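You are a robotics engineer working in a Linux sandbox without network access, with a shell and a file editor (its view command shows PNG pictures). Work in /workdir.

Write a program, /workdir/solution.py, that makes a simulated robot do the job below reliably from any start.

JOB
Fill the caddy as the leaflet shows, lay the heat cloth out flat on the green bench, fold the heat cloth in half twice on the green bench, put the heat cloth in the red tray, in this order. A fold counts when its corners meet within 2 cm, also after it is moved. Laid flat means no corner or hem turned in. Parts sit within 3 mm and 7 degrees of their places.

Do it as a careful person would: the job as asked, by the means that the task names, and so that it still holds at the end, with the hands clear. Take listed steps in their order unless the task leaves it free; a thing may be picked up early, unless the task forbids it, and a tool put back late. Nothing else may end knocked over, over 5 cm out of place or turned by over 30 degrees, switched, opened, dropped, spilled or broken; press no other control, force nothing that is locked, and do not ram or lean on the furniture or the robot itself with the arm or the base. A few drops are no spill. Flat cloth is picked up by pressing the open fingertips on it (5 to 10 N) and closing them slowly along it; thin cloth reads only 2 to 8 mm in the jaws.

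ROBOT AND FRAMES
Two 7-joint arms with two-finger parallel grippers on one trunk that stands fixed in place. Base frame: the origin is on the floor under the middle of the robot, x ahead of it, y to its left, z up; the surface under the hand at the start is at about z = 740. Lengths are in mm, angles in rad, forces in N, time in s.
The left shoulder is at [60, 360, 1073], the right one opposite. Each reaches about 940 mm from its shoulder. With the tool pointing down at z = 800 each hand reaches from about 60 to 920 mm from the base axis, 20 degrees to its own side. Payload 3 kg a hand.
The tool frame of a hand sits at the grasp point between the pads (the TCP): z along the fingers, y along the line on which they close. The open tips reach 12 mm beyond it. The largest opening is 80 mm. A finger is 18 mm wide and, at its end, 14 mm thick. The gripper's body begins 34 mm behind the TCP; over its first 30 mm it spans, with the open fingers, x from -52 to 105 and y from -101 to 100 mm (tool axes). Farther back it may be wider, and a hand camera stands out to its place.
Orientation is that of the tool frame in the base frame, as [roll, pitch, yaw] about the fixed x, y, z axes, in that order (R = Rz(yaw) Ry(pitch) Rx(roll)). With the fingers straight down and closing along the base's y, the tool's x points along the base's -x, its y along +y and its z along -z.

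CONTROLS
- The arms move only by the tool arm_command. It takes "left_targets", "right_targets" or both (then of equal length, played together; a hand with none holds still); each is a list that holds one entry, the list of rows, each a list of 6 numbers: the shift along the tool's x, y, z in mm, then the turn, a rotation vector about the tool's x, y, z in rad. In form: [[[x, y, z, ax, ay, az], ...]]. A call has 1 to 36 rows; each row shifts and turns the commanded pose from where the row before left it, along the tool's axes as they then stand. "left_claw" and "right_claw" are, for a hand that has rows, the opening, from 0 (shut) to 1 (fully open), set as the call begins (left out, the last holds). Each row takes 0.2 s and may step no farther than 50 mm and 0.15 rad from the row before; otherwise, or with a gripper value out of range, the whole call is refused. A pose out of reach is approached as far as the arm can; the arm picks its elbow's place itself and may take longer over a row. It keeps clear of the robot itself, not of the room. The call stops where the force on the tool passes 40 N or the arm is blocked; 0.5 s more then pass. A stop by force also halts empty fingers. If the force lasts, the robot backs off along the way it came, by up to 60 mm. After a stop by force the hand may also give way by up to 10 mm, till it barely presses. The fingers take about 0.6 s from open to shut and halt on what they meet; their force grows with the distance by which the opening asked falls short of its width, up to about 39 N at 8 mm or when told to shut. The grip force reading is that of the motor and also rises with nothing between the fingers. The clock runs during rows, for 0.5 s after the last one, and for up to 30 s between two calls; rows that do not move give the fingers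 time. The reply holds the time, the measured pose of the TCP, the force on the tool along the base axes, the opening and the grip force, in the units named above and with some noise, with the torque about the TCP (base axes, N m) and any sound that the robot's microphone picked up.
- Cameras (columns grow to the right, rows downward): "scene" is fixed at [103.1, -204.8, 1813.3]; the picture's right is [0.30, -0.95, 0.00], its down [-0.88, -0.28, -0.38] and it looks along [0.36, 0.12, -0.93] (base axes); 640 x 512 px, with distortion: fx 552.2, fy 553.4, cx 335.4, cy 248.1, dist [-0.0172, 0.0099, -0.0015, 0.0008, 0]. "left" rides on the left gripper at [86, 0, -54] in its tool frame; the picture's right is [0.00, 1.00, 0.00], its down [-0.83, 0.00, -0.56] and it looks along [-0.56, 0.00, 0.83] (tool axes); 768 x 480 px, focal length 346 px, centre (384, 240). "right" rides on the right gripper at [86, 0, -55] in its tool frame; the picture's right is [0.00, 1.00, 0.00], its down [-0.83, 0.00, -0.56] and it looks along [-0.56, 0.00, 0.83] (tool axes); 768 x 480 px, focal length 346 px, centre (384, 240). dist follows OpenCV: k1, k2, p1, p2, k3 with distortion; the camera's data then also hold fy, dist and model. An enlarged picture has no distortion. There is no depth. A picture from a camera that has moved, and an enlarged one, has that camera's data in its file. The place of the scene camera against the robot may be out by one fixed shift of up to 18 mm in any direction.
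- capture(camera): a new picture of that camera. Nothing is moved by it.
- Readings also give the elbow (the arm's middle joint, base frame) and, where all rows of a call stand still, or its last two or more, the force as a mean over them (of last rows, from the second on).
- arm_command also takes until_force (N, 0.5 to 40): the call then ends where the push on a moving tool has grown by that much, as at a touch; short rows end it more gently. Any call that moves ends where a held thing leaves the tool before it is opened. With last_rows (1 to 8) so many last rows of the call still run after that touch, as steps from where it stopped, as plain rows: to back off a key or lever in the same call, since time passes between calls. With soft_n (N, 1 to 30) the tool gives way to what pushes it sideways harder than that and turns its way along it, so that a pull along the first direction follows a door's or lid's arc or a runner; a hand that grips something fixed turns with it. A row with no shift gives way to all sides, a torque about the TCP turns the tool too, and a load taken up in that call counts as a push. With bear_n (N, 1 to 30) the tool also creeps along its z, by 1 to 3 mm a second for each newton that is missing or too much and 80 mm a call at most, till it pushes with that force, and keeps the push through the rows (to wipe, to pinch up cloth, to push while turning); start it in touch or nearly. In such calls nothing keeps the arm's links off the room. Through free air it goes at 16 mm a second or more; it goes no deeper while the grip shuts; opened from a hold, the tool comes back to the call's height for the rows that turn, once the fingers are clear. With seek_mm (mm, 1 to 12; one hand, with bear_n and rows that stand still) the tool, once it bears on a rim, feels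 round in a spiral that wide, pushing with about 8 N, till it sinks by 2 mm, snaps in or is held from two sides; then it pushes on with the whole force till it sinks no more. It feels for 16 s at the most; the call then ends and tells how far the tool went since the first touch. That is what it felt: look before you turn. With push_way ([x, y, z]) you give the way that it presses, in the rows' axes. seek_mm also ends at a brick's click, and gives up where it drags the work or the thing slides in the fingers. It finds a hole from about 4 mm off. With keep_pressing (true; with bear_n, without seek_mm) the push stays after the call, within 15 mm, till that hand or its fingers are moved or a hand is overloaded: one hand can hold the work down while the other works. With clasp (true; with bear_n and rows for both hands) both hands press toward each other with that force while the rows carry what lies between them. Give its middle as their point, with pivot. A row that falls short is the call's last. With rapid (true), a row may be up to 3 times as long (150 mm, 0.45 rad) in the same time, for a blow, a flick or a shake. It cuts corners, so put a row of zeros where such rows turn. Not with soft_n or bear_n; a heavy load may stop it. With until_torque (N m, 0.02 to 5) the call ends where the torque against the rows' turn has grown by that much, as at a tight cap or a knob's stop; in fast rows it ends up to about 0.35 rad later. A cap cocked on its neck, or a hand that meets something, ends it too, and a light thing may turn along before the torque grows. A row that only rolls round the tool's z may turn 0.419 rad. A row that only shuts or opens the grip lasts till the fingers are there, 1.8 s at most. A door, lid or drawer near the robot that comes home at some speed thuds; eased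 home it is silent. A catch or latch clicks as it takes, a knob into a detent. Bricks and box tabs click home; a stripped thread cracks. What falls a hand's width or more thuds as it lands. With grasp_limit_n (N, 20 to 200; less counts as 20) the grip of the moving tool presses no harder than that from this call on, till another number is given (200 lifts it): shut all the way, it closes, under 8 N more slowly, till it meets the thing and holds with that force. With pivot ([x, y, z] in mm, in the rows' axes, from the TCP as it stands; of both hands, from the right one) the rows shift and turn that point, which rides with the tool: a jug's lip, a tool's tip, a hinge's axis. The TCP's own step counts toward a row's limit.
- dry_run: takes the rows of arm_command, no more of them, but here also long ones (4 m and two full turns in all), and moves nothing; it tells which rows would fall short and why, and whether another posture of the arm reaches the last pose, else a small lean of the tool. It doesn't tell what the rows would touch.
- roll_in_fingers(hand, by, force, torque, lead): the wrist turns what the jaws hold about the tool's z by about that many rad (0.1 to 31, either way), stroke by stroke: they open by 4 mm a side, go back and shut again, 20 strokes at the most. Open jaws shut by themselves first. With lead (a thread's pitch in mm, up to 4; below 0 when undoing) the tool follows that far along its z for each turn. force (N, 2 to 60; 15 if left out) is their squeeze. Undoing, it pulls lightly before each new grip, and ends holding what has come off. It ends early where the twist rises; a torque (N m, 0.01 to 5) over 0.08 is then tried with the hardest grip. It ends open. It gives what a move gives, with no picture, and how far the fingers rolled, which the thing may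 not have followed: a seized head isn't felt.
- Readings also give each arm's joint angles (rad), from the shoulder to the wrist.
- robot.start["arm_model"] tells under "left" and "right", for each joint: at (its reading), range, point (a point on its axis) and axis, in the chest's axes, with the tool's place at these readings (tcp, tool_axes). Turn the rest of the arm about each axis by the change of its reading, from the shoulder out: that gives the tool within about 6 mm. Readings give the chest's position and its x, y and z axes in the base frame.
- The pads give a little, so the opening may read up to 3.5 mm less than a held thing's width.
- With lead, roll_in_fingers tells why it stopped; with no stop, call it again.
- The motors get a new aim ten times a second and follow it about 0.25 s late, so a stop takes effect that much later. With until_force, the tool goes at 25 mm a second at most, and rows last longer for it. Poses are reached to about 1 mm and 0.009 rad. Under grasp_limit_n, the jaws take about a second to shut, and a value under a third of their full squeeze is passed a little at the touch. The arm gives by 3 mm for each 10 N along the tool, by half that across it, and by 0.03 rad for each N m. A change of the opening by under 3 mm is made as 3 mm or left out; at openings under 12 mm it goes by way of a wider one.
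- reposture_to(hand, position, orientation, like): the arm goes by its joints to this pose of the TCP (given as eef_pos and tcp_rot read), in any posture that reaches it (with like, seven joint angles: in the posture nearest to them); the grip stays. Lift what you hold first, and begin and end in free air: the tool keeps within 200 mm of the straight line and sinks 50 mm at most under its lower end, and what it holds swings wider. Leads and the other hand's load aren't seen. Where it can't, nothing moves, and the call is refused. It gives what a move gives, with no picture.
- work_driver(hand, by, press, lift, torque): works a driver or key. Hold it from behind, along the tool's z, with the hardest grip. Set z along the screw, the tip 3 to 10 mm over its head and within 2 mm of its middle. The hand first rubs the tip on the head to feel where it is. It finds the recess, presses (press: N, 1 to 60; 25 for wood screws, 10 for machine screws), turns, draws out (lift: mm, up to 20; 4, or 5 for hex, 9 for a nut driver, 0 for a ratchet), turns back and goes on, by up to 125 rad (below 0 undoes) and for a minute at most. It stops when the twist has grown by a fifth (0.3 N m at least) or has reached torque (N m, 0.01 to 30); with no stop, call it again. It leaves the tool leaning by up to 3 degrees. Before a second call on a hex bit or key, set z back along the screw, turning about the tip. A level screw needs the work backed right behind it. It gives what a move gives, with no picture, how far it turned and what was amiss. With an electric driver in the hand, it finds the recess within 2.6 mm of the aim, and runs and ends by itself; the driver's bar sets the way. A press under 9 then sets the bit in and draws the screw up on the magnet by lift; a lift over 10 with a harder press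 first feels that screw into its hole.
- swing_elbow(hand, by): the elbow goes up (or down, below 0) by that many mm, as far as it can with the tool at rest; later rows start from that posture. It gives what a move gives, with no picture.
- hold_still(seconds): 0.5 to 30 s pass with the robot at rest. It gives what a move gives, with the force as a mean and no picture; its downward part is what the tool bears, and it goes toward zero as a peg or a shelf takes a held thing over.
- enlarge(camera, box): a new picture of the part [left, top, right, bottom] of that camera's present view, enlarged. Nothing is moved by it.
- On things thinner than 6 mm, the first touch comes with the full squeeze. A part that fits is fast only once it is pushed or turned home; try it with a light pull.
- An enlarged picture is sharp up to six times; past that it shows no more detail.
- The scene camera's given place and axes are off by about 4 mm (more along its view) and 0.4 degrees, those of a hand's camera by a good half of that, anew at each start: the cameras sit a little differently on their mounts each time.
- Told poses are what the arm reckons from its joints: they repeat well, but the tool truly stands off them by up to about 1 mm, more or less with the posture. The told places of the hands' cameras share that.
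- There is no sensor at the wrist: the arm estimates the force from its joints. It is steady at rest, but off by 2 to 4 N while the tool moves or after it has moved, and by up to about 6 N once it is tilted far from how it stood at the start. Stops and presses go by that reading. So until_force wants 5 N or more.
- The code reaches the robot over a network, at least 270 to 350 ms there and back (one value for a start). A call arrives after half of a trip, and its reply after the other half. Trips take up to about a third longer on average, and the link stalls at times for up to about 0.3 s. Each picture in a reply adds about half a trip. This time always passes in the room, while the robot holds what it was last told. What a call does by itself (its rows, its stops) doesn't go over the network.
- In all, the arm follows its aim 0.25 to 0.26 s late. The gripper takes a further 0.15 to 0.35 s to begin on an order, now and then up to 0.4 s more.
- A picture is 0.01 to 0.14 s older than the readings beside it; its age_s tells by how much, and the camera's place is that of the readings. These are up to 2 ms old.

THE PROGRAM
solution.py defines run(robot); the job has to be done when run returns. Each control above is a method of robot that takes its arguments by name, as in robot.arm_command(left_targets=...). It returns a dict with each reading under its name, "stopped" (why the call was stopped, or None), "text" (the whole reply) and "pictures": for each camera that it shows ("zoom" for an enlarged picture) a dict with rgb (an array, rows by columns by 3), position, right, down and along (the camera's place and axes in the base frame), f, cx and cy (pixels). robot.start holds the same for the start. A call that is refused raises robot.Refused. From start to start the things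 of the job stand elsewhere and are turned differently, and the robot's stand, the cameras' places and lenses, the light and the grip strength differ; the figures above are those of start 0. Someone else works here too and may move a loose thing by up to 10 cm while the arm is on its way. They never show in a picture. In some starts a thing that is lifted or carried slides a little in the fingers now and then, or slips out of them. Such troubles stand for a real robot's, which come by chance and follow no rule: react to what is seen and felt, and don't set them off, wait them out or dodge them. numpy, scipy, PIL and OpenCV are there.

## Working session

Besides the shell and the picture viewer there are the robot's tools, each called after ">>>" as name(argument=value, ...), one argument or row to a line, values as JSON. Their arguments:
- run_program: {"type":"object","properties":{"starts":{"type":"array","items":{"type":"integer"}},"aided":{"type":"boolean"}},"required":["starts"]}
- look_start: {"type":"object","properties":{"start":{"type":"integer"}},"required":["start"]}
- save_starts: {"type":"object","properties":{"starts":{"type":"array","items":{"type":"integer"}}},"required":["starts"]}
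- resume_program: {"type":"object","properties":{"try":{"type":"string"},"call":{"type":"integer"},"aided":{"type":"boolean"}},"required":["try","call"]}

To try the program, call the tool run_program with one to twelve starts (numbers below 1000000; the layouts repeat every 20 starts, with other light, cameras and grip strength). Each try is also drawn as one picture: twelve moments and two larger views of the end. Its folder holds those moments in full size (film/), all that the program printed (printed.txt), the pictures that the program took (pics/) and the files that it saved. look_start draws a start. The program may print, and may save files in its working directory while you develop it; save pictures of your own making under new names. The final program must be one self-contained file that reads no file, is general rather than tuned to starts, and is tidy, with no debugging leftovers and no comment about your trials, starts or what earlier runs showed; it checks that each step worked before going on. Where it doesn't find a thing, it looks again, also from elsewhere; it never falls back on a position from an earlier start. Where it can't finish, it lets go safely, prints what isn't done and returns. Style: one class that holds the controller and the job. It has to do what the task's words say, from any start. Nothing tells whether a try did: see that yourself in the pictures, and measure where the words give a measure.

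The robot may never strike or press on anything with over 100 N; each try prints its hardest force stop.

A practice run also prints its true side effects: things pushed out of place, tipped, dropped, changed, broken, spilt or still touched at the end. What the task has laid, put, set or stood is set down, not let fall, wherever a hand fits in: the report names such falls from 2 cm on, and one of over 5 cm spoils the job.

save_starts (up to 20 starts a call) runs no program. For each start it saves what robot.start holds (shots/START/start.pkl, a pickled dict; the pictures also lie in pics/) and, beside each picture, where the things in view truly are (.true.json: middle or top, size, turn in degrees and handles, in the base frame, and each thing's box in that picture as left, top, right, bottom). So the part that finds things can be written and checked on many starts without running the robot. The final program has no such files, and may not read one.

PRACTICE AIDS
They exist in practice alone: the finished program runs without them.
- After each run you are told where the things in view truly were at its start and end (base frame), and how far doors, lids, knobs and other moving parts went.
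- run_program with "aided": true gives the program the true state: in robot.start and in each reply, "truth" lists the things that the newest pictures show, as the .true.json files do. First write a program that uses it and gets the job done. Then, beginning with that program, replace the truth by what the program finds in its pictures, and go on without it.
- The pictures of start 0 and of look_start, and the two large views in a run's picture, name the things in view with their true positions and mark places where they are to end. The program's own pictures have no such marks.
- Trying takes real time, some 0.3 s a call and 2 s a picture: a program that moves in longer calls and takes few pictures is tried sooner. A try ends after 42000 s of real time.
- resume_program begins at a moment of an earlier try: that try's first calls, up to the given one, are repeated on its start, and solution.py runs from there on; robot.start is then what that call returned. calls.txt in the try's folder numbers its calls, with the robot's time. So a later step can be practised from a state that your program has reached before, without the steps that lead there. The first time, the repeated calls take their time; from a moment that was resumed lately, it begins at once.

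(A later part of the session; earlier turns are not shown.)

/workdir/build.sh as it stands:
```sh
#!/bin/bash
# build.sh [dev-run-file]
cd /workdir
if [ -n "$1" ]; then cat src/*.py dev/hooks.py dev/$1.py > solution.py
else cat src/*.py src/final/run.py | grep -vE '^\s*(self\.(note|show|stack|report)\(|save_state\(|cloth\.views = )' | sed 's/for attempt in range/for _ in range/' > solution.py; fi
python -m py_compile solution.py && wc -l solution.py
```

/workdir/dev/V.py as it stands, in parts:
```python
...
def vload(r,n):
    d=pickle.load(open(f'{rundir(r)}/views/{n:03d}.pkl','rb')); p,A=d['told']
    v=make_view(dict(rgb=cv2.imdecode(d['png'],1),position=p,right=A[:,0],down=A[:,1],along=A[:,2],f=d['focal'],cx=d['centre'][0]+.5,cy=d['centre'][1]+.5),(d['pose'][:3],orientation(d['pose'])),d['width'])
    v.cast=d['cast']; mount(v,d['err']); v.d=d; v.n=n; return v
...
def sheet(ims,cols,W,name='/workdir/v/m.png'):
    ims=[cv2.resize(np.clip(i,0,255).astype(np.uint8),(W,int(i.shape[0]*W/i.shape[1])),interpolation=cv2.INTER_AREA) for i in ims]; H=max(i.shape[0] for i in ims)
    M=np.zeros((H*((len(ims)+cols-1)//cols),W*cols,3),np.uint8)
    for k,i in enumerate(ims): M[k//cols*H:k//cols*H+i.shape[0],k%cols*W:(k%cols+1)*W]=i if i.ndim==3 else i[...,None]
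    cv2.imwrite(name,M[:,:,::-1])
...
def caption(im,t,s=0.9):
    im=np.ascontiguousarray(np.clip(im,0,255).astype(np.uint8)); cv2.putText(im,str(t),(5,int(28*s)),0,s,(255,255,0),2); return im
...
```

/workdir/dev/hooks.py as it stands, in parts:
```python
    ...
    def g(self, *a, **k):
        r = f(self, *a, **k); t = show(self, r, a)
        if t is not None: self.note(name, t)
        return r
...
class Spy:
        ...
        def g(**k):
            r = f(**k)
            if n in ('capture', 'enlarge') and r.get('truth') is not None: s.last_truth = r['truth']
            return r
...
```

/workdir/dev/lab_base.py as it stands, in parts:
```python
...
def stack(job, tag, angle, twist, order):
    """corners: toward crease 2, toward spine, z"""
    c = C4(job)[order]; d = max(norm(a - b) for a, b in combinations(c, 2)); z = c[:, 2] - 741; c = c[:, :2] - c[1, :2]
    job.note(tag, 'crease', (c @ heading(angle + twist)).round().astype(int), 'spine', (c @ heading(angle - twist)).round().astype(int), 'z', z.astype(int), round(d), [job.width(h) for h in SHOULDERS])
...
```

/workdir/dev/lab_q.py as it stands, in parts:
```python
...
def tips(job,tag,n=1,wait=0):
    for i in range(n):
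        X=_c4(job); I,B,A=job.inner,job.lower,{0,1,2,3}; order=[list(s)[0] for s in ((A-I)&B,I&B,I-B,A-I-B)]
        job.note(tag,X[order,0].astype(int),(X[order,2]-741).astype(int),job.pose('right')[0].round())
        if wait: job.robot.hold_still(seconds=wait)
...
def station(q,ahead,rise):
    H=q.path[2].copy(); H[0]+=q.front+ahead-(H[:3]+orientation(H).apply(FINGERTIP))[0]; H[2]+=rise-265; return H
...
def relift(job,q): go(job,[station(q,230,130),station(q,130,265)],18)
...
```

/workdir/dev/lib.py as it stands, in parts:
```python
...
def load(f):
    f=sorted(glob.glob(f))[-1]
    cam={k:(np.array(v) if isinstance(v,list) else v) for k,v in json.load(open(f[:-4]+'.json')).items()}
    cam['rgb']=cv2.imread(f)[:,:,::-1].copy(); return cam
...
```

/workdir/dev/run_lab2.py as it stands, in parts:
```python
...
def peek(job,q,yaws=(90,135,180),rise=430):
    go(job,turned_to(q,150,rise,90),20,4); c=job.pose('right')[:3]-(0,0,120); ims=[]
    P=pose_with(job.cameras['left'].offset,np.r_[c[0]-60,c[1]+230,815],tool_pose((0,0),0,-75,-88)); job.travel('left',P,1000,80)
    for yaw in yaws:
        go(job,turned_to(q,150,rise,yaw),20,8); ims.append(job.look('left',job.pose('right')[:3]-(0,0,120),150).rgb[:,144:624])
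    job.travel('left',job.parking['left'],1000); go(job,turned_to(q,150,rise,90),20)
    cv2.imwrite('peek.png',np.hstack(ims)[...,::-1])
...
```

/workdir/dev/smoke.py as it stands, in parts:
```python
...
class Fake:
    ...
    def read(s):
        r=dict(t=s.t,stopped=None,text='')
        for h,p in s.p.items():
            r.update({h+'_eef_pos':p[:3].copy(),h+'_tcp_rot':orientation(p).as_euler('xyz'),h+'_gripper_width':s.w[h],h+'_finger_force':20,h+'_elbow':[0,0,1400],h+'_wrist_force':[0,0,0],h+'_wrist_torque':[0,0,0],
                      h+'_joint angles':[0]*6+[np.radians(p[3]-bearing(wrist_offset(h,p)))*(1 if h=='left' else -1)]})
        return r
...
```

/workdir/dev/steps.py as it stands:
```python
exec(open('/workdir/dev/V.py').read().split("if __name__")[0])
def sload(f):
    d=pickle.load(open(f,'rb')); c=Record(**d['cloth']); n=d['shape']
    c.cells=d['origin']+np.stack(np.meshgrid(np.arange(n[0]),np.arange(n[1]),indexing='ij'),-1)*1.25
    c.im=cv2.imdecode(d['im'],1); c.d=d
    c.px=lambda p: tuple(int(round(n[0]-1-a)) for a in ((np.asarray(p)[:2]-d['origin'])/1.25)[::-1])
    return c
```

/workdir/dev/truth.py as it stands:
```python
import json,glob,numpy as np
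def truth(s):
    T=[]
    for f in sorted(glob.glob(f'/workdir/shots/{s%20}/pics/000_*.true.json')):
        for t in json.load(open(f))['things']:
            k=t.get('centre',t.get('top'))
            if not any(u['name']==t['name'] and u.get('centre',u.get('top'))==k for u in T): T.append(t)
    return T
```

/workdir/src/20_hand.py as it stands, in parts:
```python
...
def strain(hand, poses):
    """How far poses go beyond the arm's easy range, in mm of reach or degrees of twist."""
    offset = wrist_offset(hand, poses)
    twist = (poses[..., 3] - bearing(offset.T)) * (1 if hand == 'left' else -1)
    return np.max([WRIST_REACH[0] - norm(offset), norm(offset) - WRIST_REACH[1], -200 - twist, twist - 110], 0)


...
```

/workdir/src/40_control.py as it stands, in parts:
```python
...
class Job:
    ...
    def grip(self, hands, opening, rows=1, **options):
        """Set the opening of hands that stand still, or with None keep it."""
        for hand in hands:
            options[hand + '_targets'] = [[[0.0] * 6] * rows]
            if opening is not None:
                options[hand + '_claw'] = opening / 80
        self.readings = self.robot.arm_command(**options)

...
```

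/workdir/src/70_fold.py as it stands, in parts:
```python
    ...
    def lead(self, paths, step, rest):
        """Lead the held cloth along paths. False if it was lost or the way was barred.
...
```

```bash
cd /workdir && for s in 240 242 243 244 247 252 257 258 259; do echo "== $s"; awk '/FOLDED 330/{p=1} /ATTEMPT|kinds/{p=0} p' runs/133_start$s/log.txt | grep -E "FOLDED|pinch|soft|stack (hang|drawn|bent)|quarter to" | sed 's/namespace//; s/  */ /g' | cut -c1-190; done
```

```text
== 240
[601] FOLDED 330.0 True [168. 169. 337. 340.] [3. 5.] ('', [3, 4])
[618] quarter to [ 519.01 -224.51 -70. ] right [570.61 -45.47 755.18 201.34 -11. 0. ] [ 190. -79.29 1014.95 90. 34. 0. ] {0, 3}
[631] pinch [('right', (757.4), 3.9, 27.1)]
[638] soft 6.0 4.6
[648] stack hang [-16 0 4 -12] [11 0 -5 1] [52 49 50 57] 26 5.5 [16. 14. 10. 3.]
[671] stack drawn [-7 0 4 -1] [ 4 0 -6 -6] [0 2 3 4] 15 5.7 
[680] stack bent [-9 0 4 -1] [ 3 0 -6 -6] [0 2 3 4] 16 5.2 
[705] FOLDED 165.0 False [162. 167. 175. 178.] [9.] ([[0, 0, 0], [-10, -6, 5], [-14, -3, 3], [-8, 1, 3]], [15])
[1250] FOLDED 330.0 True [169. 171. 338. 339.] [4. 4.] ('', [6, 6])
[1266] quarter to [ 519.01 -224.51 -70. ] right [571.52 -45.28 755.18 202.31 -11. 0. ] [ 190. -79.29 1014.95 90. 34. 0. ] {1, 2}
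[1279] pinch [('right', (756.3), 4.4, 23.1)]
[1287] soft 5.7 6.6
[1297] stack hang [-13 0 -17 -14] [4 0 4 4] [54 48 57 55] 39 4.9 [ -8. -24. -44. -47.]
[1321] stack drawn [-1 0 6 3] [ 4 0 -3 -1] [ 0 4 13 18] 19 4.9 
[1330] stack bent [-3 0 5 3] [ 3 0 -3 -1] [ 0 3 13 17] 18 5.2 
[1352] FOLDED 165.0 False [162. 167. 173. 176.] [12.] ([[0, 0, 18], [6, 2, 0], [2, 1, 3], [-4, 0, 15]], [19])
== 242
[674] FOLDED 330.0 True [170. 170. 339. 341.] [3. 4.] ('', [2, 3])
[692] quarter to [639.01 -74.51 -70. ] right [462.49 -70.24 754.53 179.16 22. 0. ] [ 310. 59.31 1016.05 90. -23. 0. ] {0, 3}
[706] pinch [('right', (758.0), 3.4, 39.2)]
[718] soft 5.3 7.2
[728] stack hang [-12 0 -6 -12] [ 6 0 -2 4] [51 47 53 53] 34 5.0 [ -8. -20. -39. -42.]
[740] stack drawn [ 2 0 1 -1] [ 1 0 -1 3] [0 1 6 9] 10 4.7 
[749] stack bent [ 2 0 2 -1] [-1 0 -1 2] [0 1 6 9] 10 4.7 
[771] FOLDED 165.0 True [168. 171. 171. 173.] [7.] ([[0, 0, 1], [2, 0, 6], [-2, 0, 9], [2, 1, 0]], [10])
[826] pinch [('right', (756.6), 3.4, 38.9)]
[860] FOLDED 165.0 True [167. 169. 170. 170.] [4.] ([[0, 0, 6], [1, -2, 11], [-1, 0, 13], [0, 0, 4]], [9])
== 243
[1433] FOLDED 330.0 True [169. 170. 338. 338.] [4. 7.] ('', [4, 12])
[1446] quarter to [519.01 -71.51 -70. ] right [558.75 -71.65 754.53 0.03 22. 0. ] [ 190. 62.31 1016.05 90. -23. 0. ] {0, 1}
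[1460] pinch [('right', (757.4), 4.3, 23.2)]
[1467] soft 5.8 6.3
[1477] stack hang [-11 0 15 -2] [10 0 -9 -2] [52 51 47 54] 38 5.5 [-13. -27. -32. -40.]
[1500] stack drawn [-33 0 7 0] [15 0 -1 0] [ 0 0 3 15] 44 5.5 
[1510] stack bent [-34 0 6 1] [18 0 -3 0] [ 0 0 1 14] 45 5.0 
[1534] FOLDED 165.0 False [163. 163. 171. 174.] [10.] ([[0, 0, 0], [30, 23, 0], [36, 27, 2], [31, 23, 16]], [45])
== 244
[1290] FOLDED 330.0 True [168. 169. 329. 344.] [6. 8.] ('', [11, 43])
[1302] quarter to [ 589.01 -176.51 -70. ] right [ 471.8 -172.16 754.53 19.03 -22. 0. ] [ 260. -33.31 1016.05 90. 23. 0. ] {1, 2}
[1315] pinch [('right', (758.9), 3.5, 45.0)]
[1323] soft 4.6 12.2
[1333] stack hang [ -3 0 -20 -19] [ 3 0 3 11] [54 54 66 60] 59 4.6 [ 8. -2. -6. -48.]
[1345] stack drawn [ -2 0 -13 -24] [ 6 0 3 13] [ 1 2 3 28] 38 4.6 
[1356] stack bent [ -2 0 -13 -24] [ 7 0 3 10] [ 1 2 3 28] 37 4.8 
[1378] FOLDED 165.0 False [166. 167. 173. 180.] [16.] ([[0, 0, 27], [-22, 6, 1], [-27, 2, 1], [-14, -2, 3]], [38])
== 247
[805] FOLDED 330.0 True [168. 168. 337. 342.] [ 5. 10.] ('', [11, 13])
[821] quarter to [ 519.01 -170.51 -70. ] right [ 596.47 -139.67 754.53 189.88 -22. 0. ] [ 190. -27.31 1016.05 90. 23. 0. ] {0, 3}
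[834] pinch [('right', (758.4), 3.7, 25.8)]
[841] soft 5.2 2.2
[851] stack hang [-18 0 11 -14] [ 8 0 -8 1] [54 47 45 56] 37 4.8 [ 9. 2. -10. -13.]
[875] stack drawn [-33 0 7 -16] [20 0 -3 7] [0 7 5 8] 46 5.2 
[884] stack bent [-35 0 7 -16] [16 0 -1 6] [0 7 5 8] 46 4.8 
[907] FOLDED 165.0 False [166. 172. 174. 175.] [18.] ([[0, 0, 0], [-21, -1, 8], [-45, 3, 5], [-38, 1, 7]], [45])
== 252
[1034] FOLDED 330.0 True [169. 170. 334. 346.] [4. 9.] ('', [16, 22])
[1048] quarter to [ 564.01 -104.51 -70. ] right [609.53 -30.55 754.53 18.25 22. 0. ] [ 212.5 29.31 1016.05 90. -23. 0. ] {2, 3}
[1062] pinch [('right', (759.2), 3.6, 32.4)]
[1070] soft 4.4 0.5
[1080] stack hang [ -1 0 206 200] [ -7 0 -206 -216] [ 6 0 0 11] 320 4.2 [352. 370. 241. 243.]
[1094] stack drawn [ 16 0 293 286] [ 11 0 -122 -135] [ 6 0 0 22] 318 4.2 
[1103] stack bent [ -6 0 231 236] [ 19 0 185 173] [ 5 0 0 21] 295 4.2 
[1126] FOLDED 165.0 False [199. 225. 257. 259.] [71. 72.] ('', [21, 25])
== 257
[563] FOLDED 330.0 True [167. 170. 336. 341.] [4. 4.] ('', [2, 5])
[579] quarter to [ 622.95 -170.49 -60. ] right [ 420.17 -151.84 754.53 182.37 22. 0. ] [ 260. -58.69 1016.05 90. -23. 0. ] {0, 3}
[592] pinch [('right', (758.9), 3.2, 39.1)]
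[604] soft 5.4 5.1
[614] stack hang [-11 0 -10 -16] [ 8 0 11 12] [50 48 47 51] 25 5.1 [24. 18. 10. 3.]
[626] stack drawn [ 0 0 0 -2] [4 0 1 2] [0 2 3 5] 6 4.6 
[634] stack bent [-1 0 0 -2] [4 0 1 1] [0 1 3 5] 6 4.9 
[656] FOLDED 165.0 True [167. 169. 169. 171.] [5.] ([[0, 0, 1], [-1, 0, 3], [-2, -2, 5], [-4, 0, 0]], [6])
[707] pinch [('right', (757.3), 3.5, 39.2)]
[740] FOLDED 165.0 True [168. 169. 170. 172.] [5.] ([[0, 0, 5], [1, 0, 7], [-1, 0, 9], [-1, 2, 4]], [5])
== 258
[576] FOLDED 330.0 True [167. 168. 335. 342.] [4. 5.] ('', [8, 12])
[593] quarter to [ 566.46 -118.59 -65. ] right [446.4 -89.81 754.53 197.07 22. 0. ] [ 212.5 4.31 1016.05 90. -23. 0. ] {0, 3}
[606] pinch [('right', (758.8), 3.4, 38.0)]
[613] soft 5.0 5.9
[623] stack hang [-21 0 -7 -25] [ 8 0 -3 9] [54 45 52 56] 36 4.8 [ -6. -23. -35. -42.]
[637] stack drawn [ -6 0 -1 -11] [ 6 0 -2 4] [ 0 1 8 11] 15 3.8 
[647] stack bent [ -6 0 -1 -10] [ 6 0 -3 5] [ 0 1 8 11] 15 4.3 
[669] FOLDED 165.0 True [166. 169. 172. 174.] [7.] ([[0, 0, 1], [2, -2, 8], [-7, -8, 11], [-7, -3, 0]], [15])
[724] pinch [('right', (756.7), 3.6, 38.1)]
[754] FOLDED 165.0 True [166. 168. 171. 176.] [7.] ([[0, 0, 5], [1, -4, 13], [-6, -1, 16], [-6, 4, 4]], [14])
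== 259
[972] FOLDED 330.0 True [168. 170. 336. 339.] [6. 2.] ('', [10, 16])
[988] quarter to [ 674.01 -152.51 -70. ] right [461.73 -75.66 754.53 184.63 22. 0. ] [ 315. -18.69 1016.05 90. -23. 0. ] {0, 3}
[1001] pinch [('right', (758.1), 3.5, 38.3)]
[1007] soft 3.9 30.3
[1016] stack hang [ 2 0 8 -3] [ -5 0 -11 -17] [51 49 51 63] 40 4.9 [ -4. -23. -26. -42.]
[1030] stack drawn [ 5 0 -3 -11] [-18 0 -3 -6] [ 0 1 3 19] 27 4.7 
[1039] stack bent [ 2 0 -3 -10] [-18 0 -1 -4] [ 0 1 3 19] 27 4.9 
[1060] FOLDED 165.0 True [161. 167. 169. 170.] [6.] ([[0, 0, 0], [-19, -6, 19], [-17, 3, 3], [-18, 6, 1]], [28])
[1118] pinch [('right', (757.1), 5.5, 5.3)]
[1121] pinch [('right', (757.3), 3.5, 37.6)]
[1154] FOLDED 165.0 True [168. 170. 173. 175.] [4.] ([[0, 0, 4], [-7, -5, 24], [0, 4, 8], [-1, 8, 7]], [22])
```

```bash
cd /workdir; python - <<'E'
import sys; sys.path.insert(0,'dev')
from V import *
from truth import truth
ims=[]
for s in range(20):
    T=truth(s); g=lambda n:[(t.get('centre',t.get('top')),t.get('yaw')) for t in T if t['name']==n]
    b=g('green bench')[0][0]; c=g('wooden caddy')
    print(s,b[:2],c and (np.array(c[0][0][:2])-b[:2],c[0][1]), [np.array(l[0][:2])-b[:2] for l in g('leaflet')])
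    if b[0]<600:
        r=[d for d in sorted(glob.glob('runs/*_start*')) if int(d.split('start')[1])%20==s and os.path.exists(d+'/views/012.pkl') and 'CADDY' in open(d+'/log.txt').read()][-1][5:]
        ims.append(caption(vload(r,3).rgb,f'{s}',2))
sheet(ims,3,440)
E
```

```text
0 [570.0, -107.0] (array([-136.,  357.]), 25.0) [array([201., 192.])]Traceback (most recent call last):
  File "<stdin>", line 10, in <module>
FileNotFoundError: [Errno 2] No such file or directory: 'runs/029_start0/log.txt'
```

View /workdir/v/m.png

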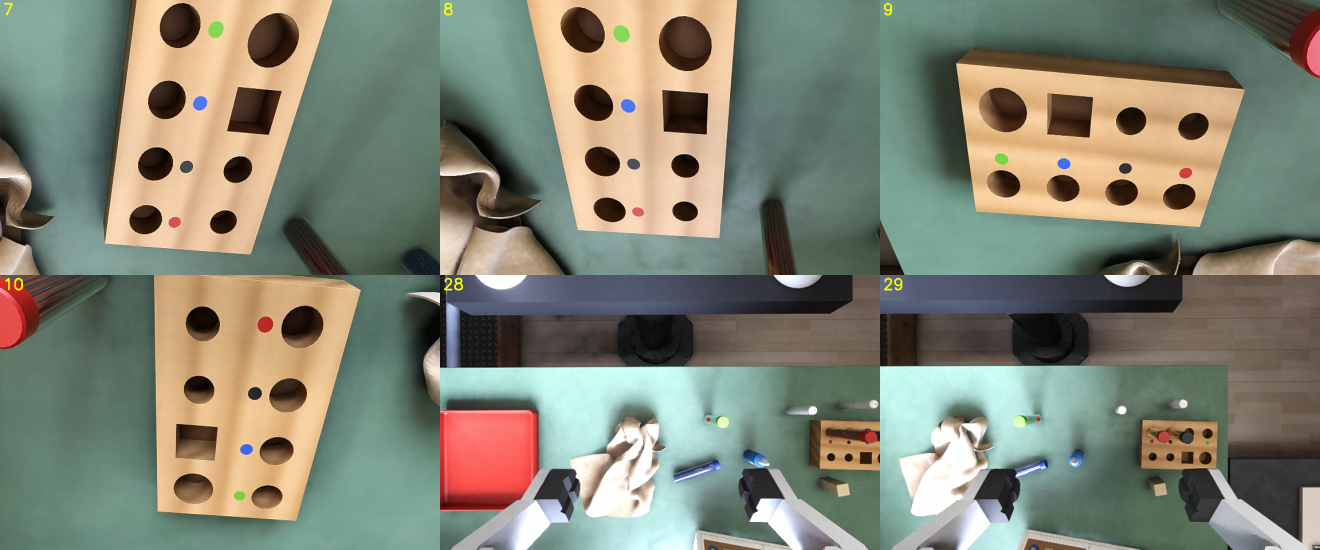

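```bash
cd /workdir && python - <<'E'
import sys; sys.path.insert(0,'dev')
from V import *
from truth import truth
ims=[]
for s in range(20):
    T=truth(s); g=lambda n:[(t.get('centre',t.get('top')),t.get('yaw')) for t in T if t['name']==n]
    b=g('green bench')[0][0]; c=g('wooden caddy')
    print(s,b[:2],c and ((np.array(c[0][0][:2])-b[:2]).tolist(),c[0][1]), [(np.array(l[0][:2])-b[:2]).tolist() for l in g('leaflet')])
for r in ('133_start240','133_start243','133_start247'):
    ims.append(caption(vload(r,3).rgb,r[-3:],2)); ims.append(vload(r,1).rgb)
    n=next(n for n in range(20,60) if pickle.load(open(f'runs/{r}/views/{n:03d}.pkl','rb'))['hand']=='right'); ims.append(vload(r,n+1).rgb)
sheet(ims,3,440)
E
```

```text
0 [570.0, -107.0] ([-136.0, 357.0], 25.0) [[201.0, 192.0]]
1 [670.0, -57.0] ([-47.0, 498.0], 170.0) [[197.0, 271.0]]
2 [720.0, 43.0] ([-124.0, 324.0], 86.0) []
3 [570.0, 43.0] ([-115.0, 253.0], -107.0) [[143.0, 380.0]]
4 [670.0, -57.0] ([-219.0, 239.0], 85.0) [[177.0, 283.0]]
5 [670.0, -7.0] ([-139.0, 172.0], 81.0) [[163.0, 202.0]]
6 [620.0, -7.0] ([-174.0, 234.0], -84.0) [[186.0, 279.0]]
7 [570.0, -57.0] ([-145.0, 217.0], -64.0) [[204.0, 349.0]]
8 [670.0, 93.0] ([-178.0, 233.0], -89.0) [[192.0, 312.0]]
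9 [720.0, 43.0] ([-140.0, 398.0], 126.0) [[191.0, 326.0]]
10 [570.0, -7.0] ([-101.0, 401.0], 88.0) [[138.0, 369.0]]
11 [620.0, 43.0] ([-144.0, 250.0], -123.0) [[167.0, 335.0]]
12 [620.0, 43.0] ([-147.0, 253.0], -10.0) [[131.0, 214.0]]
13 [570.0, -57.0] ([-136.0, 214.0], -64.0) [[187.0, 272.0]]
14 [670.0, -7.0] ([-161.0, 480.0], 88.0) [[180.0, 306.0]]
15 [570.0, 43.0] ([-174.0, 192.0], -165.0) [[203.0, 297.0]]
16 [670.0, -7.0] ([-150.0, 334.0], -82.0) [[159.0, 309.0]]
17 [670.0, -7.0] ([-158.0, 130.0], 175.0) [[165.0, 372.0]]
18 [620.0, 43.0] ([-121.0, 203.0], -61.0) [[191.0, 246.0]]
19 [720.0, -7.0] ([-142.0, 433.0], 76.0) []
```

View /workdir/v/m.png

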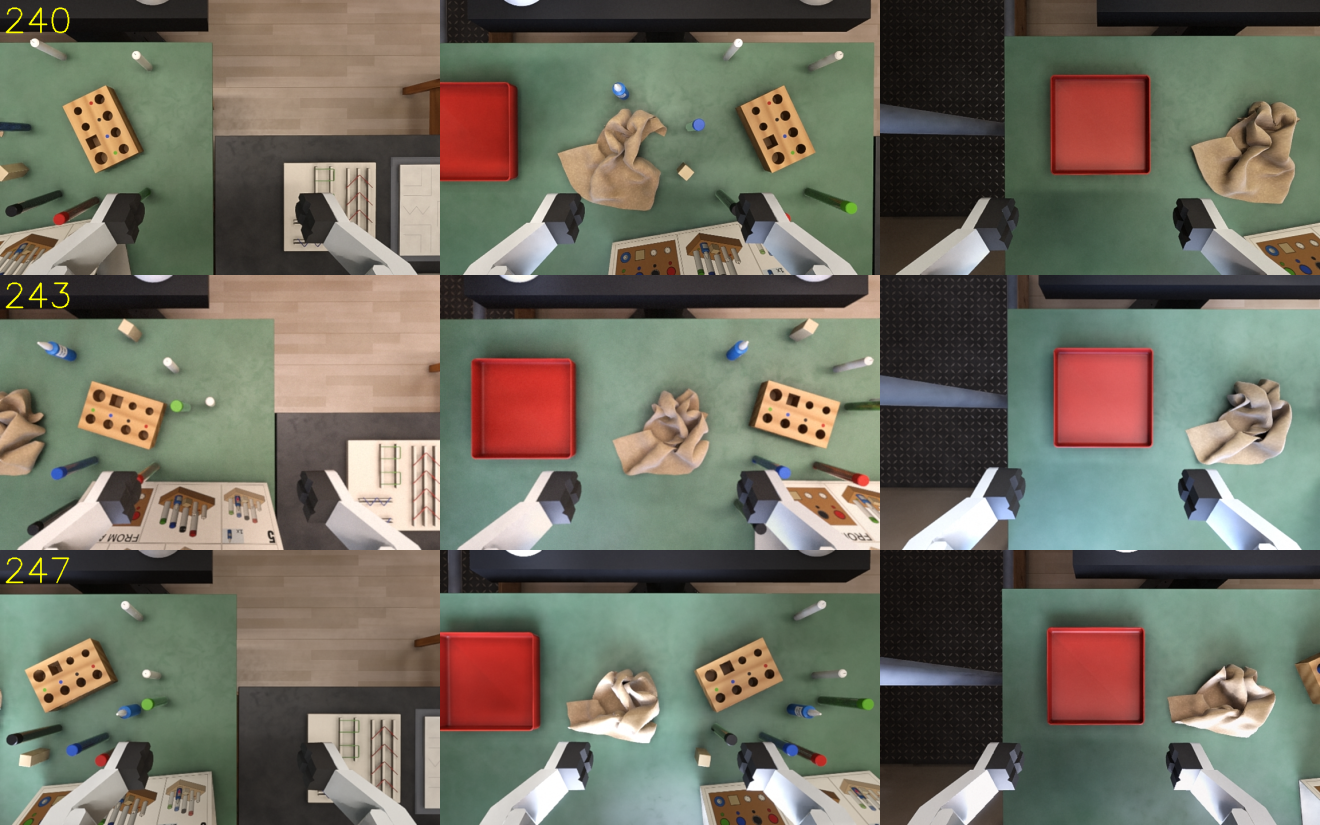

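```bash
cd /workdir && cat dev/G.py dev/lab_q.py dev/mq.sh dev/LL.sh dev/U.py; for s in 240 243 247; do grep -B1 -A1 "FOLDED 165" runs/133_start$s/log.txt | grep -o "STEP [0-9]*" | tr '\n' ' '; echo; done
```

```text
# G.py W C run:start:a-b ... -> cropped montage of steps
import sys; exec(open('/workdir/dev/steps.py').read())
W,C=int(sys.argv[1]),int(sys.argv[2]); ims=[]
for a in sys.argv[3:]:
    r,s,n=a.split(':'); d=sorted(glob.glob(f'/workdir/runs/{r}_start{s}'))[-1]
    ns=[k for p in n.split(',') for k in (range(int(p.split('-')[0]),int(p.split('-')[1])+1) if '-' in p else [int(p)])]
    for k in ns:
        f=f'{d}/steps/{k:02d}.png'
        if not os.path.exists(f): ims.append(np.zeros((W,W,3))); continue
        im=cv2.imread(f)[...,::-1]; c=sload(f[:-3]+'pkl'); m=(c.outline.min(0)+c.outline.max(0))/2; x,y=c.px(m); h=int(os.environ.get('H',170))
        top=im[:26,:].copy(); im=np.pad(im,((200,200),(200,200),(0,0)))[y+200-h:y+200+h,x+200-h:x+200+h].copy()
        msk=(top.min(-1)>245)[:,:2*h]; im[:26][:,:msk.shape[1]][msk]=255
        cv2.putText(im,s,(4,2*h-6),0,0.7,(255,255,0),2); ims.append(im)
sheet(ims,C,W)
SRC='123'
def sload(f):
    d=pickle.load(open(f,'rb')); c=Record(**d['cloth']); n=d['shape']
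    c.cells=d['origin']+np.stack(np.meshgrid(np.arange(n[0]),np.arange(n[1]),indexing='ij'),-1)*1.25
    return c
TWIST=0
def begin(job):
    import re
    n=os.getcwd().split('start')[-1]; d=f'/workdir/runs/{SRC}_start{n}'; L=open(d+'/log.txt').read()
    m=re.search(r'halve to \[\s*(\S+)\s+(\S+)\s+([-\d.]+)\s*\] (\{.*\})',L); crease=float(m[3]); job.inner=eval(m[4])
    k=int(re.search(r'FOLDED 330.*\n\[\d+\] STEP (\d+)',L)[1]); cloth=sload(f'{d}/steps/{k:02d}.pkl')
    job.parking['right'][1]=-350; job.held=None
    middle,inward=side_toward(cloth,crease); tracks=drawing_tracks(job.bench[:,0].min(),job.tray_home,job.room_at)
    plan=job.approach(plan for lean in (22,11,33,0) for plan in quartering_plans(middle,inward,tracks,lean,job.obstacles())[:60] if not TWIST or plan.twist*TWIST>0)
    hand,=plan.poses; job.mark('lower',plan.poses[hand][3]-plan.paths[hand][2][3],plan)
    job.pinch(plan.poses,{hand:10},7); plan.hand=hand; plan.path=plan.paths[hand]; plan.front=job.bench[:,0].min()
    return plan
def tips(job,tag,n=1,wait=0):
    for i in range(n):
        X=_c4(job); I,B,A=job.inner,job.lower,{0,1,2,3}; order=[list(s)[0] for s in ((A-I)&B,I&B,I-B,A-I-B)]
        job.note(tag,X[order,0].astype(int),(X[order,2]-741).astype(int),job.pose('right')[0].round())
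        if wait: job.robot.hold_still(seconds=wait)
def go(job,P,step,rest=0): return job.move({'right':np.atleast_2d(P)},step=step,rest=rest)
def run(robot):
    job=restore(robot,SRC); guarded(job,lambda job: exp(job,begin(job)))
def station(q,ahead,rise):
    H=q.path[2].copy(); H[0]+=q.front+ahead-(H[:3]+orientation(H).apply(FINGERTIP))[0]; H[2]+=rise-265; return H
def partial(job,q,depth,back=30,last=290):
    r=213-depth
    go(job,station(q,-back,265),25,5); job.stack(q.paths,3)
    go(job,station(q,-back,r),15,1)
    R=np.hypot(back,r); a0=np.arctan2(r,-back)
    go(job,[station(q,R*np.cos(a),R*np.sin(a)) for a in np.linspace(a0,np.arcsin(16/R),7)[1:]],18); tips(job,'down')
    go(job,station(q,last,16),18); job.stack(q.paths,18)
def full(job,q,back=30):
    go(job,station(q,-back,265),25,5); job.stack(q.paths,3)
    go(job,station(q,-back,31),20); go(job,[station(q,15-back,16),station(q,290,16)],18); job.stack(q.paths,18)
def relift(job,q): go(job,[station(q,230,130),station(q,130,265)],18)
def zig(job,q,amp=30,drop=14,back=30,step=12):
    go(job,station(q,-back,265),25,5); job.stack(q.paths,3)
    go(job,[station(q,-back+amp*(-1)**i,r) for i,r in enumerate(np.arange(225,60,-drop))],step)
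    go(job,station(q,-back,31),15); tips(job,'lowest'); go(job,[station(q,15-back,16),station(q,290,16)],18); job.stack(q.paths,18)

def st(job,q,tag,tw=1,rev=False,a=0,hang=False):
    X=_c4(job); I,B,A=job.inner,job.lower,{0,1,2,3}; order=[list(s)[0] for s in ((A-I)&B,I&B,I-B,A-I-B)][::-1 if rev else 1]
    X=X[order]; d=max(norm(a-b) for a,b in combinations(X,2)); z=X[:,2]-741; tip=X[:,0]-job.pose('right')[0]; X=X-X[1]; tw=q.twist*(-1 if rev else 1)
    if hang: X[:,0]=X[:,2]
    job.note(tag,(-X[:,:2]@heading(a+tw)).round().astype(int),(-X[:,:2]@heading(a-tw)).round().astype(int),(tip if hang else z).astype(int),round(d),job.width('right'))
def turned_to(q,ahead,rise,yaw):
    return pose_with(FINGERTIP,np.r_[q.front+ahead,(q.path[2][:3]+orientation(q.path[2]).apply(FINGERTIP))[1],BENCH+rise],np.r_[0,0,0,yaw,q.path[2][4:]])
def draw(job,q,back=60,yaw=90,yaw2=None,last=270,rev=False,step=18):
    go(job,turned_to(q,-back,265,yaw),25,5); st(job,q,'hang',rev=rev,hang=True)
    go(job,turned_to(q,-back,31,yaw),20); go(job,[turned_to(q,15-back,16,yaw),turned_to(q,last,16,yaw2 or yaw)],step); st(job,q,'  drawn',rev=rev)
def up(job,q,yaw=90): go(job,[turned_to(q,220,130,yaw),turned_to(q,120,265,yaw)],18)
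def peek(job,q,yaws=(90,135,180),rise=430):
    go(job,turned_to(q,150,rise,90),20,4); c=job.pose('right')[:3]-(0,0,120); ims=[]
    P=pose_with(job.cameras['left'].offset,np.r_[c[0]-60,c[1]+230,815],tool_pose((0,0),0,-75,-88)); job.travel('left',P,1000,80)
    for yaw in yaws:
        go(job,turned_to(q,150,rise,yaw),20,8); ims.append(job.look('left',job.pose('right')[:3]-(0,0,120),150).rgb[:,144:624])
    job.travel('left',job.parking['left'],1000); go(job,turned_to(q,150,rise,90),20)
    cv2.imwrite('peek.png',np.hstack(ims)[...,::-1])
def tilt(q,ahead,rise,about_y=0,about_x=0,yaw=90):
    P=turned_to(q,ahead,rise,yaw); tip=P[:3]+orientation(P).apply(FINGERTIP)
    R=Rotation.from_euler('yx',[about_y,about_x],degrees=True)*orientation(P); e=(R*DOWN.inv()).as_euler('ZYX',degrees=True); e[0]=yaw+wrap(e[0]-yaw)
    return pose_with(FINGERTIP,tip,np.r_[0,0,0,e])
#!/bin/bash
cd /workdir; cat dev/lab_q.py - > dev/run_lab2.py; cp dev/run_lab2.py /tmp/lab_$(ls runs | tail -1).py; ./build.sh run_lab2
#!/bin/bash
cd /workdir; for d in $(ls runs | tail -${1:-1}); do echo "== $d"; grep -v "\] cloth \|\] end\|\] half" runs/$d/log.txt | sed 's/^\[[0-9]*\] //' | cut -c1-${2:-200}; done
# U.py RUN [a:b] : upright side views with true corners
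exec(open('/workdir/dev/V.py').read().split("if __name__")[0])
r=sys.argv[1]; ns=eval(f'list(range(1,{nviews(r)}+1))[{sys.argv[2] if len(sys.argv)>2 else ":"}]'); ims=[]
for n in ns:
    v=vload(r,n); im=np.ascontiguousarray(np.clip((v.rgb/np.percentile(v.rgb,97))**0.7*255,0,255).astype(np.uint8))
    for t in v.d['truth'] or []:
        if 'own_corners' in t:
            for i,p in enumerate(project(v,np.array(t['own_corners'],float))): cv2.circle(im,(int(p[0]),int(p[1])),3,[(255,0,0),(0,255,0),(0,128,255),(255,255,0)][i],-1)
    if v.axes[2,1]>0: im=im[::-1,::-1]
    x=int(os.environ.get('X',144)); ims.append(caption(im[:,x:im.shape[1]-x],f"{n} t{v.d['t']:.0f}"))
sheet(ims,int(os.environ.get('C',4)),int(os.environ.get('W',380)))
STEP 7 STEP 19 
STEP 23 
STEP 12 
```

```bash
cd /workdir && H=125 python dev/G.py 330 4 133:240:7,19 133:243:23 133:247:12 && ls runs/*/peek.png && python - <<'E'
import cv2,glob,numpy as np
a=cv2.imread('/workdir/v/m.png'); b=cv2.imread(sorted(glob.glob('/workdir/runs/*/peek.png'))[-1]); b=cv2.resize(b,(a.shape[1],int(b.shape[0]*a.shape[1]/b.shape[1])))
cv2.imwrite('/workdir/v/m.png',np.vstack([a,b]))
E
```

```text
runs/126_start201/peek.png
runs/127_start201/peek.png
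```

View /workdir/v/m.png

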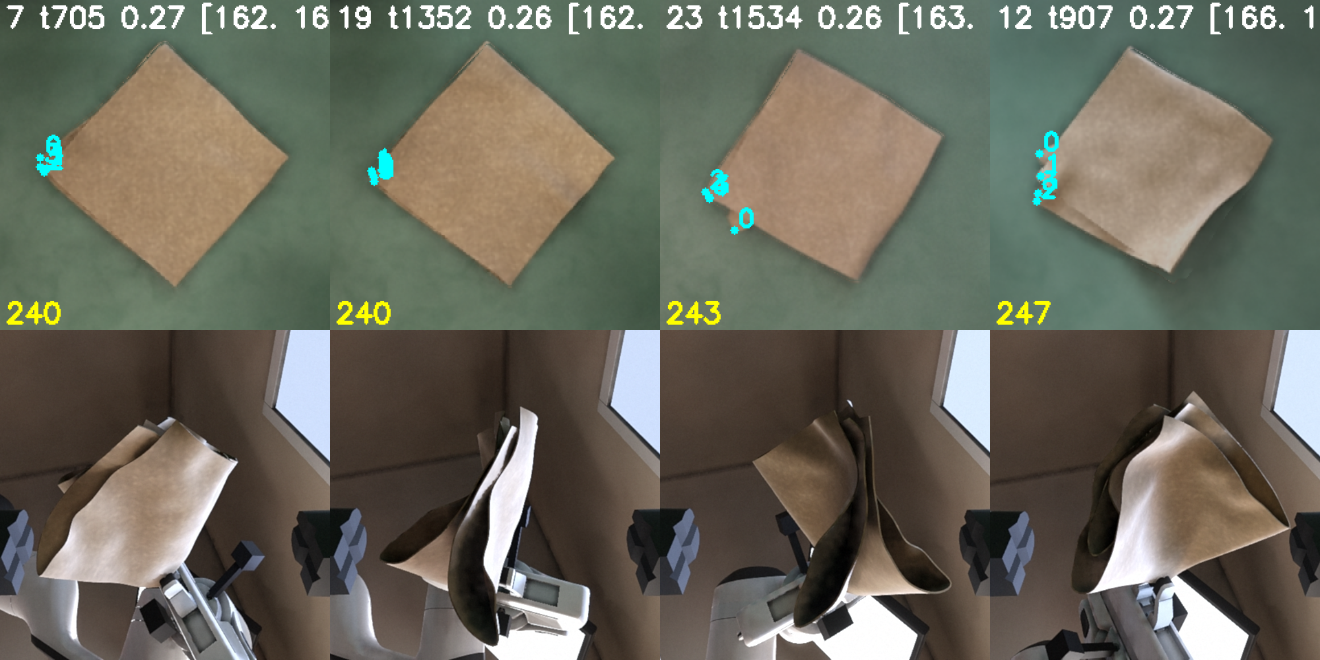

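```bash
cd /workdir; sed -i "s/^SRC='123'/SRC='133'/" dev/lab_q.py; cat >> dev/lab_q.py <<'E'
def loosen(job):
    h=['right']; job.grip(h,12,rows=2); job.grip(h,None,rows=4); job.grip(h,4.4,rows=4); job.grip(h,None,rows=5)
def go(job,P,step,rest=0): return job.lead({'right':np.atleast_2d(P)},step,rest)
def sy(q,ahead,rise,dy):
    P=station(q,ahead,rise); P[1]+=dy; return P
def comb(job,q,length=190,amp=(30,30,30,20,10),last=290):
    s=np.sign(q.twist); R=np.arange(225,60,-14); Y=np.interp(R,(70,200),(0,-s*length)); A=np.interp(np.arange(len(R)),np.arange(len(amp)),amp)
    for off in range(0,400,10):
        P=np.array([sy(q,-30,265,Y[0]+off)]+[sy(q,-30+a*(-1)**i,r,y+off) for i,(r,y,a) in enumerate(zip(R,Y,A))]+[sy(q,-30,31,off)])
        if strain('right',P).max()<0: break
    job.note('off',off,q.twist,P[0].round())
    go(job,P[0],25,5); job.stack(q.paths,3)
    go(job,P[1:5],12); tips(job,'tips in'); go(job,P[5:],12); go(job,station(q,-30,31),12,2); tips(job,'lowest'); job.stack(q.paths,3)
    go(job,[station(q,-15,16),station(q,last,16)],18); job.stack(q.paths,18)
E
dev/mq.sh <<'E'
def exp(job,q):
    loosen(job); go(job,q.path[:2],15); comb(job,q); relift(job,q); comb(job,q)
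E
for p in 240:601 243:1433 247:805; do awk -v t=${p#*:} '$2>t-2 && $2<t+3' runs/133_start${p%:*}/calls.txt | tr '\n' ';'; echo; done
```

```text
2419 solution.py
278 601.1 s arm_command;279 601.4 s enlarge;280 603.4 s capture;
560 1432.7 s arm_command;561 1433.0 s enlarge;562 1435.0 s capture;
346 804.6 s arm_command;347 805.0 s enlarge;348 806.8 s capture;
```

>>> resume_program(
  try="133_start247",
  call=348,
  aided=true,
)

```text
start 247: the program ran to its end; ended at 905 s after 40 calls; force stops 0; side effects: kit tray was pushed out of place; heat cloth is still touched; picture: runs/135_start247/film.png
truly, at the start (base frame, mm): wooden caddy middle [425.0, 160.0, 757.0], turned -64.0 degrees; green stringer tube middle [485.0, 374.0, 797.0], turned -62.0 degrees; red stringer tube middle [593.0, 285.0, 797.0], turned -114.0 degrees; blue stringer tube middle [574.0, 229.0, 797.0], turned -60.0 degrees; black stringer tube middle [553.0, 113.0, 797.0], turned -92.0 degrees; short candle middle [424.0, 359.0, 779.0], turned -79.0 degrees; short candle middle [279.0, 314.0, 779.0], turned -125.0 degrees; candle block middle [618.0, 75.0, 765.0], turned 82.0 degrees; glue bottle middle [507.0, 304.0, 784.0], turned 15.0 degrees; heat cloth middle [498.0, -114.0, 763.0], its own corners [[503.0, -33.0, 741.0], [423.0, -134.0, 741.0], [492.0, -257.0, 741.0], [569.0, -38.0, 741.0]], 26% lying open; green bench top [570.0, -57.0, 740.0], turned 90.0 degrees; kit tray top [440.0, -435.0, 744.0], turned -90.0 degrees; leaflet middle [774.0, 292.0, 873.0], turned -85.0 degrees; red tray middle [440.0, -435.0, 755.0], turned -90.0 degrees
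truly, at the end (base frame, mm): wooden caddy middle [422.0, 163.0, 757.0], turned -65.0 degrees; green stringer tube middle [474.0, 118.0, 805.0], turned -63.0 degrees; red stringer tube middle [421.0, 233.0, 805.0], turned -114.0 degrees; blue stringer tube middle [456.0, 156.0, 805.0], turned -60.0 degrees; black stringer tube middle [438.0, 194.0, 805.0], turned -93.0 degrees; short candle middle [388.0, 169.0, 787.0], turned -119.0 degrees; short candle middle [371.0, 206.0, 787.0], turned 141.0 degrees; candle block middle [404.0, 135.0, 773.0], turned 115.0 degrees; glue bottle middle [422.0, 98.0, 792.0], turned 15.0 degrees; heat cloth middle [416.0, -39.0, 746.0], its own corners [[313.0, -55.0, 741.0], [311.0, -35.0, 747.0], [304.0, -50.0, 750.0], [307.0, -49.0, 747.0]], 25% lying open; green bench top [570.0, -57.0, 740.0], turned 90.0 degrees; leaflet middle [774.0, 292.0, 873.0], turned -85.0 degrees
```

```bash
cd /workdir && dev/LL.sh 1
```

```text
== 135_start247
pinch [('right', (758.0), 3.7, 26.2)]
off 40 45.0 [ 190. -177. 1016.   90.   23.    0.]
stack hang [-14   0  12 -11] [ 6  0 -6  1] [55 49 45 56] 36 4.8 [29. 21.  8. -1.]
tips in [230 203 189 182] [  0 -30 -35 -24] 170.0
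lowest [196 197 183 179] [-181 -184 -187 -178] 190.0
stack hang [-23   0   8 -14] [18  0 -4  6] [-181 -184 -187 -178] 41 4.8 [  6.   8.  -7. -11.]
stack drawn [-30   0  11  -4] [16  0 -7 -4] [0 8 3 8] 48 5.2 
off 40 45.0 [ 190. -177. 1016.   90.   23.    0.]
stack hang [-21   0   8 -12] [18  0 -4  2] [51 49 46 56] 35 4.4 [ 9. 14. 11.  0.]
tips in [183 188 184 174] [-31 -33 -36 -25] 169.0
lowest [192 196 193 181] [-184 -186 -188 -178] 190.0
stack hang [-20   0   8 -11] [17  0 -5  0] [-184 -186 -188 -178] 35 4.4 [ 2.  7.  4. -9.]
stack drawn [  0   0   3 -13] [-8  0  1  7] [0 6 9 6] 21 4.8 
```

```bash
cd /workdir; cat >> dev/lab_q.py <<'E'
def trail(job,q,length=150,way=1,low=198,over=45,last=290):
    s=np.sign(q.twist); S=[(60*way,265,1),(60*way,228,1),(25*way,low+4,1),(-over*way,low,1),(-10*way,low-22,0.9),(0,140,0.6),(0,70,0),(0,31,0)]
    for off in range(0,400,10):
        P=np.array([sy(q,-30+a,r,off-s*length*y) for a,r,y in S])
        if strain('right',P).max()<0: break
    job.note('off',off,q.twist,P[0].round())
    go(job,P[0],25,5); job.stack(q.paths,3)
    go(job,P[1:4],10,1); tips(job,'over'); go(job,P[4],10); tips(job,'in'); go(job,P[5:],14); go(job,station(q,-30,31),12,2); job.stack(q.paths,3)
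    go(job,[station(q,-15,16),station(q,last,16)],18); job.stack(q.paths,18)
E
dev/mq.sh <<'E'
def exp(job,q):
    loosen(job); go(job,q.path[:2],15); trail(job,q); relift(job,q); trail(job,q)
E
```

```text
2428 solution.py
```

>>> resume_program(
  try="133_start247",
  call=348,
  aided=true,
)

```text
start 247: the program ran to its end; ended at 901 s after 42 calls; force stops 0; side effects: kit tray was pushed out of place; picture: runs/136_start247/film.png
truly, at the start (base frame, mm): wooden caddy middle [425.0, 160.0, 757.0], turned -64.0 degrees; green stringer tube middle [485.0, 374.0, 797.0], turned -62.0 degrees; red stringer tube middle [593.0, 285.0, 797.0], turned -114.0 degrees; blue stringer tube middle [574.0, 229.0, 797.0], turned -60.0 degrees; black stringer tube middle [553.0, 113.0, 797.0], turned -92.0 degrees; short candle middle [424.0, 359.0, 779.0], turned -79.0 degrees; short candle middle [279.0, 314.0, 779.0], turned -125.0 degrees; candle block middle [618.0, 75.0, 765.0], turned 82.0 degrees; glue bottle middle [507.0, 304.0, 784.0], turned 15.0 degrees; heat cloth middle [498.0, -114.0, 763.0], its own corners [[503.0, -33.0, 741.0], [423.0, -134.0, 741.0], [492.0, -257.0, 741.0], [569.0, -38.0, 741.0]], 26% lying open; green bench top [570.0, -57.0, 740.0], turned 90.0 degrees; kit tray top [440.0, -435.0, 744.0], turned -90.0 degrees; leaflet middle [774.0, 292.0, 873.0], turned -85.0 degrees; red tray middle [440.0, -435.0, 755.0], turned -90.0 degrees
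truly, at the end (base frame, mm): wooden caddy middle [422.0, 163.0, 757.0], turned -65.0 degrees; green stringer tube middle [474.0, 118.0, 805.0], turned -63.0 degrees; red stringer tube middle [421.0, 233.0, 805.0], turned -114.0 degrees; blue stringer tube middle [456.0, 156.0, 805.0], turned -60.0 degrees; black stringer tube middle [438.0, 194.0, 805.0], turned -93.0 degrees; short candle middle [388.0, 169.0, 787.0], turned -119.0 degrees; short candle middle [371.0, 206.0, 787.0], turned 141.0 degrees; candle block middle [404.0, 135.0, 773.0], turned 115.0 degrees; glue bottle middle [422.0, 98.0, 792.0], turned 15.0 degrees; heat cloth middle [424.0, -176.0, 767.0], its own corners [[434.0, -145.0, 741.0], [433.0, -189.0, 741.0], [478.0, -174.0, 741.0], [460.0, -142.0, 741.0]], 20% lying open; green bench top [570.0, -57.0, 740.0], turned 90.0 degrees; leaflet middle [774.0, 292.0, 873.0], turned -85.0 degrees
```

>>> resume_program(
  try="133_start243",
  call=562,
  aided=true,
)

```text
start 243: the program ran to its end; ended at 1526 s after 42 calls; force stops 0; side effects: kit tray was pushed out of place; heat cloth is still touched; picture: runs/137_start243/film.png
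truly, at the start (base frame, mm): wooden caddy middle [455.0, 296.0, 757.0], turned -107.0 degrees; green stringer tube middle [437.0, 440.0, 797.0], turned -109.0 degrees; red stringer tube middle [579.0, 364.0, 797.0], turned -104.0 degrees; blue stringer tube middle [564.0, 216.0, 797.0], turned -107.0 degrees; black stringer tube middle [669.0, 171.0, 797.0], turned -62.0 degrees; short candle middle [345.0, 414.0, 779.0], turned -54.0 degrees; short candle middle [426.0, 501.0, 779.0], turned -60.0 degrees; candle block middle [261.0, 315.0, 765.0], turned -32.0 degrees; glue bottle middle [310.0, 159.0, 784.0], turned 168.0 degrees; heat cloth middle [496.0, 13.0, 762.0], its own corners [[455.0, 98.0, 749.0], [431.0, -33.0, 743.0], [518.0, -133.0, 741.0], [519.0, 81.0, 741.0]], 29% lying open; green bench top [570.0, 43.0, 740.0], turned 90.0 degrees; kit tray top [440.0, -335.0, 744.0], turned -90.0 degrees; leaflet middle [713.0, 423.0, 873.0], turned -91.0 degrees; red tray middle [440.0, -335.0, 755.0], turned -90.0 degrees
truly, at the end (base frame, mm): wooden caddy middle [457.0, 299.0, 757.0], turned -108.0 degrees; green stringer tube middle [463.0, 231.0, 805.0], turned -112.0 degrees; red stringer tube middle [503.0, 351.0, 805.0], turned -107.0 degrees; blue stringer tube middle [477.0, 271.0, 805.0], turned -110.0 degrees; black stringer tube middle [489.0, 311.0, 805.0], turned -66.0 degrees; short candle middle [449.0, 365.0, 787.0], turned 25.0 degrees; short candle middle [437.0, 326.0, 787.0], turned -95.0 degrees; candle block middle [424.0, 291.0, 773.0], turned -108.0 degrees; glue bottle middle [413.0, 251.0, 792.0], turned 151.0 degrees; heat cloth middle [411.0, 76.0, 746.0], its own corners [[323.0, 52.0, 746.0], [304.0, 76.0, 746.0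], [301.0, 89.0, 748.0], [302.0, 66.0, 747.0]], 24% lying open; green bench top [570.0, 43.0, 740.0], turned 90.0 degrees; kit tray top [441.0, -421.0, 744.0], turned -90.0 degrees; leaflet middle [713.0, 423.0, 873.0], turned -91.0 degrees
```

```bash
cd /workdir && dev/LL.sh 2
```

```text
== 136_start247
pinch [('right', (757.3), 2.2, 22.5)]
off 10 45.0 [ 250. -167. 1016.   90.   23.    0.]
stack hang [ 2  0 23 33] [ -2   0 -23 -33] [0 0 0 0] 54 3.3 [184. 210. 228. 183.]
over [434 460 478 433] [0 0 0 0] 144.0
in [434 460 478 433] [0 0 0 0] 180.0
stack hang [ 2  0 23 33] [ -2   0 -23 -33] [0 0 0 0] 54 3.3 [244. 270. 288. 243.]
stack drawn [21  0 10 52] [ 16   0 -35 -14] [0 0 0 0] 54 3.3 
off 10 45.0 [ 250. -167. 1016.   90.   23.    0.]
stack hang [ 2  0 23 33] [ -2   0 -23 -33] [0 0 0 0] 54 3.3 [185. 211. 229. 184.]
over [434 460 478 433] [0 0 0 0] 144.0
in [434 460 478 433] [0 0 0 0] 180.0
stack hang [ 2  0 23 33] [ -2   0 -23 -33] [0 0 0 0] 54 3.3 [244. 270. 288. 243.]
stack drawn [21  0 10 52] [ 16   0 -35 -14] [0 0 0 0] 54 3.3 
== 137_start243
pinch [('right', (758.0), 4.0, 24.8)]
off 0 -45.0 [ 250.  212. 1016.   90.  -23.    0.]
stack hang [-8  0 12 -8] [10  0 -5  4] [50 51 46 54] 29 5.2 [-16. -27. -30. -41.]
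over [176 171 172 163] [ 1 -5 -9 -1] 144.0
in [177 175 175 164] [10  1 -1  0] 179.0
stack hang [ -5   0   4 -11] [8 0 3 6] [-184 -182 -187 -179] 23 5.1 [ 10.  10.   6. -10.]
stack drawn [-29   0  10  -8] [ 9  0 -4  5] [13  9 13 10] 41 5.2 
off 0 -45.0 [ 250.  212. 1016.   90.  -23.    0.]
stack hang [-28   0   5  -9] [ 5  0 -5  2] [61 45 45 50] 34 5.0 [  2.  -2.  -0. -14.]
over [179 182 181 168] [ -2 -15 -16  -5] 145.0
in [209 204 203 187] [-27 -39 -38 -24] 180.0
stack hang [-18   0   4  -9] [  2   0   4 -45] [-168 -179 -185 -141] 108 5.0 [ 61.  52.  37. -36.]
stack drawn [-30   0  11  -6] [ 4  0 -7  8] [5 5 7 6] 43 5.2 
```

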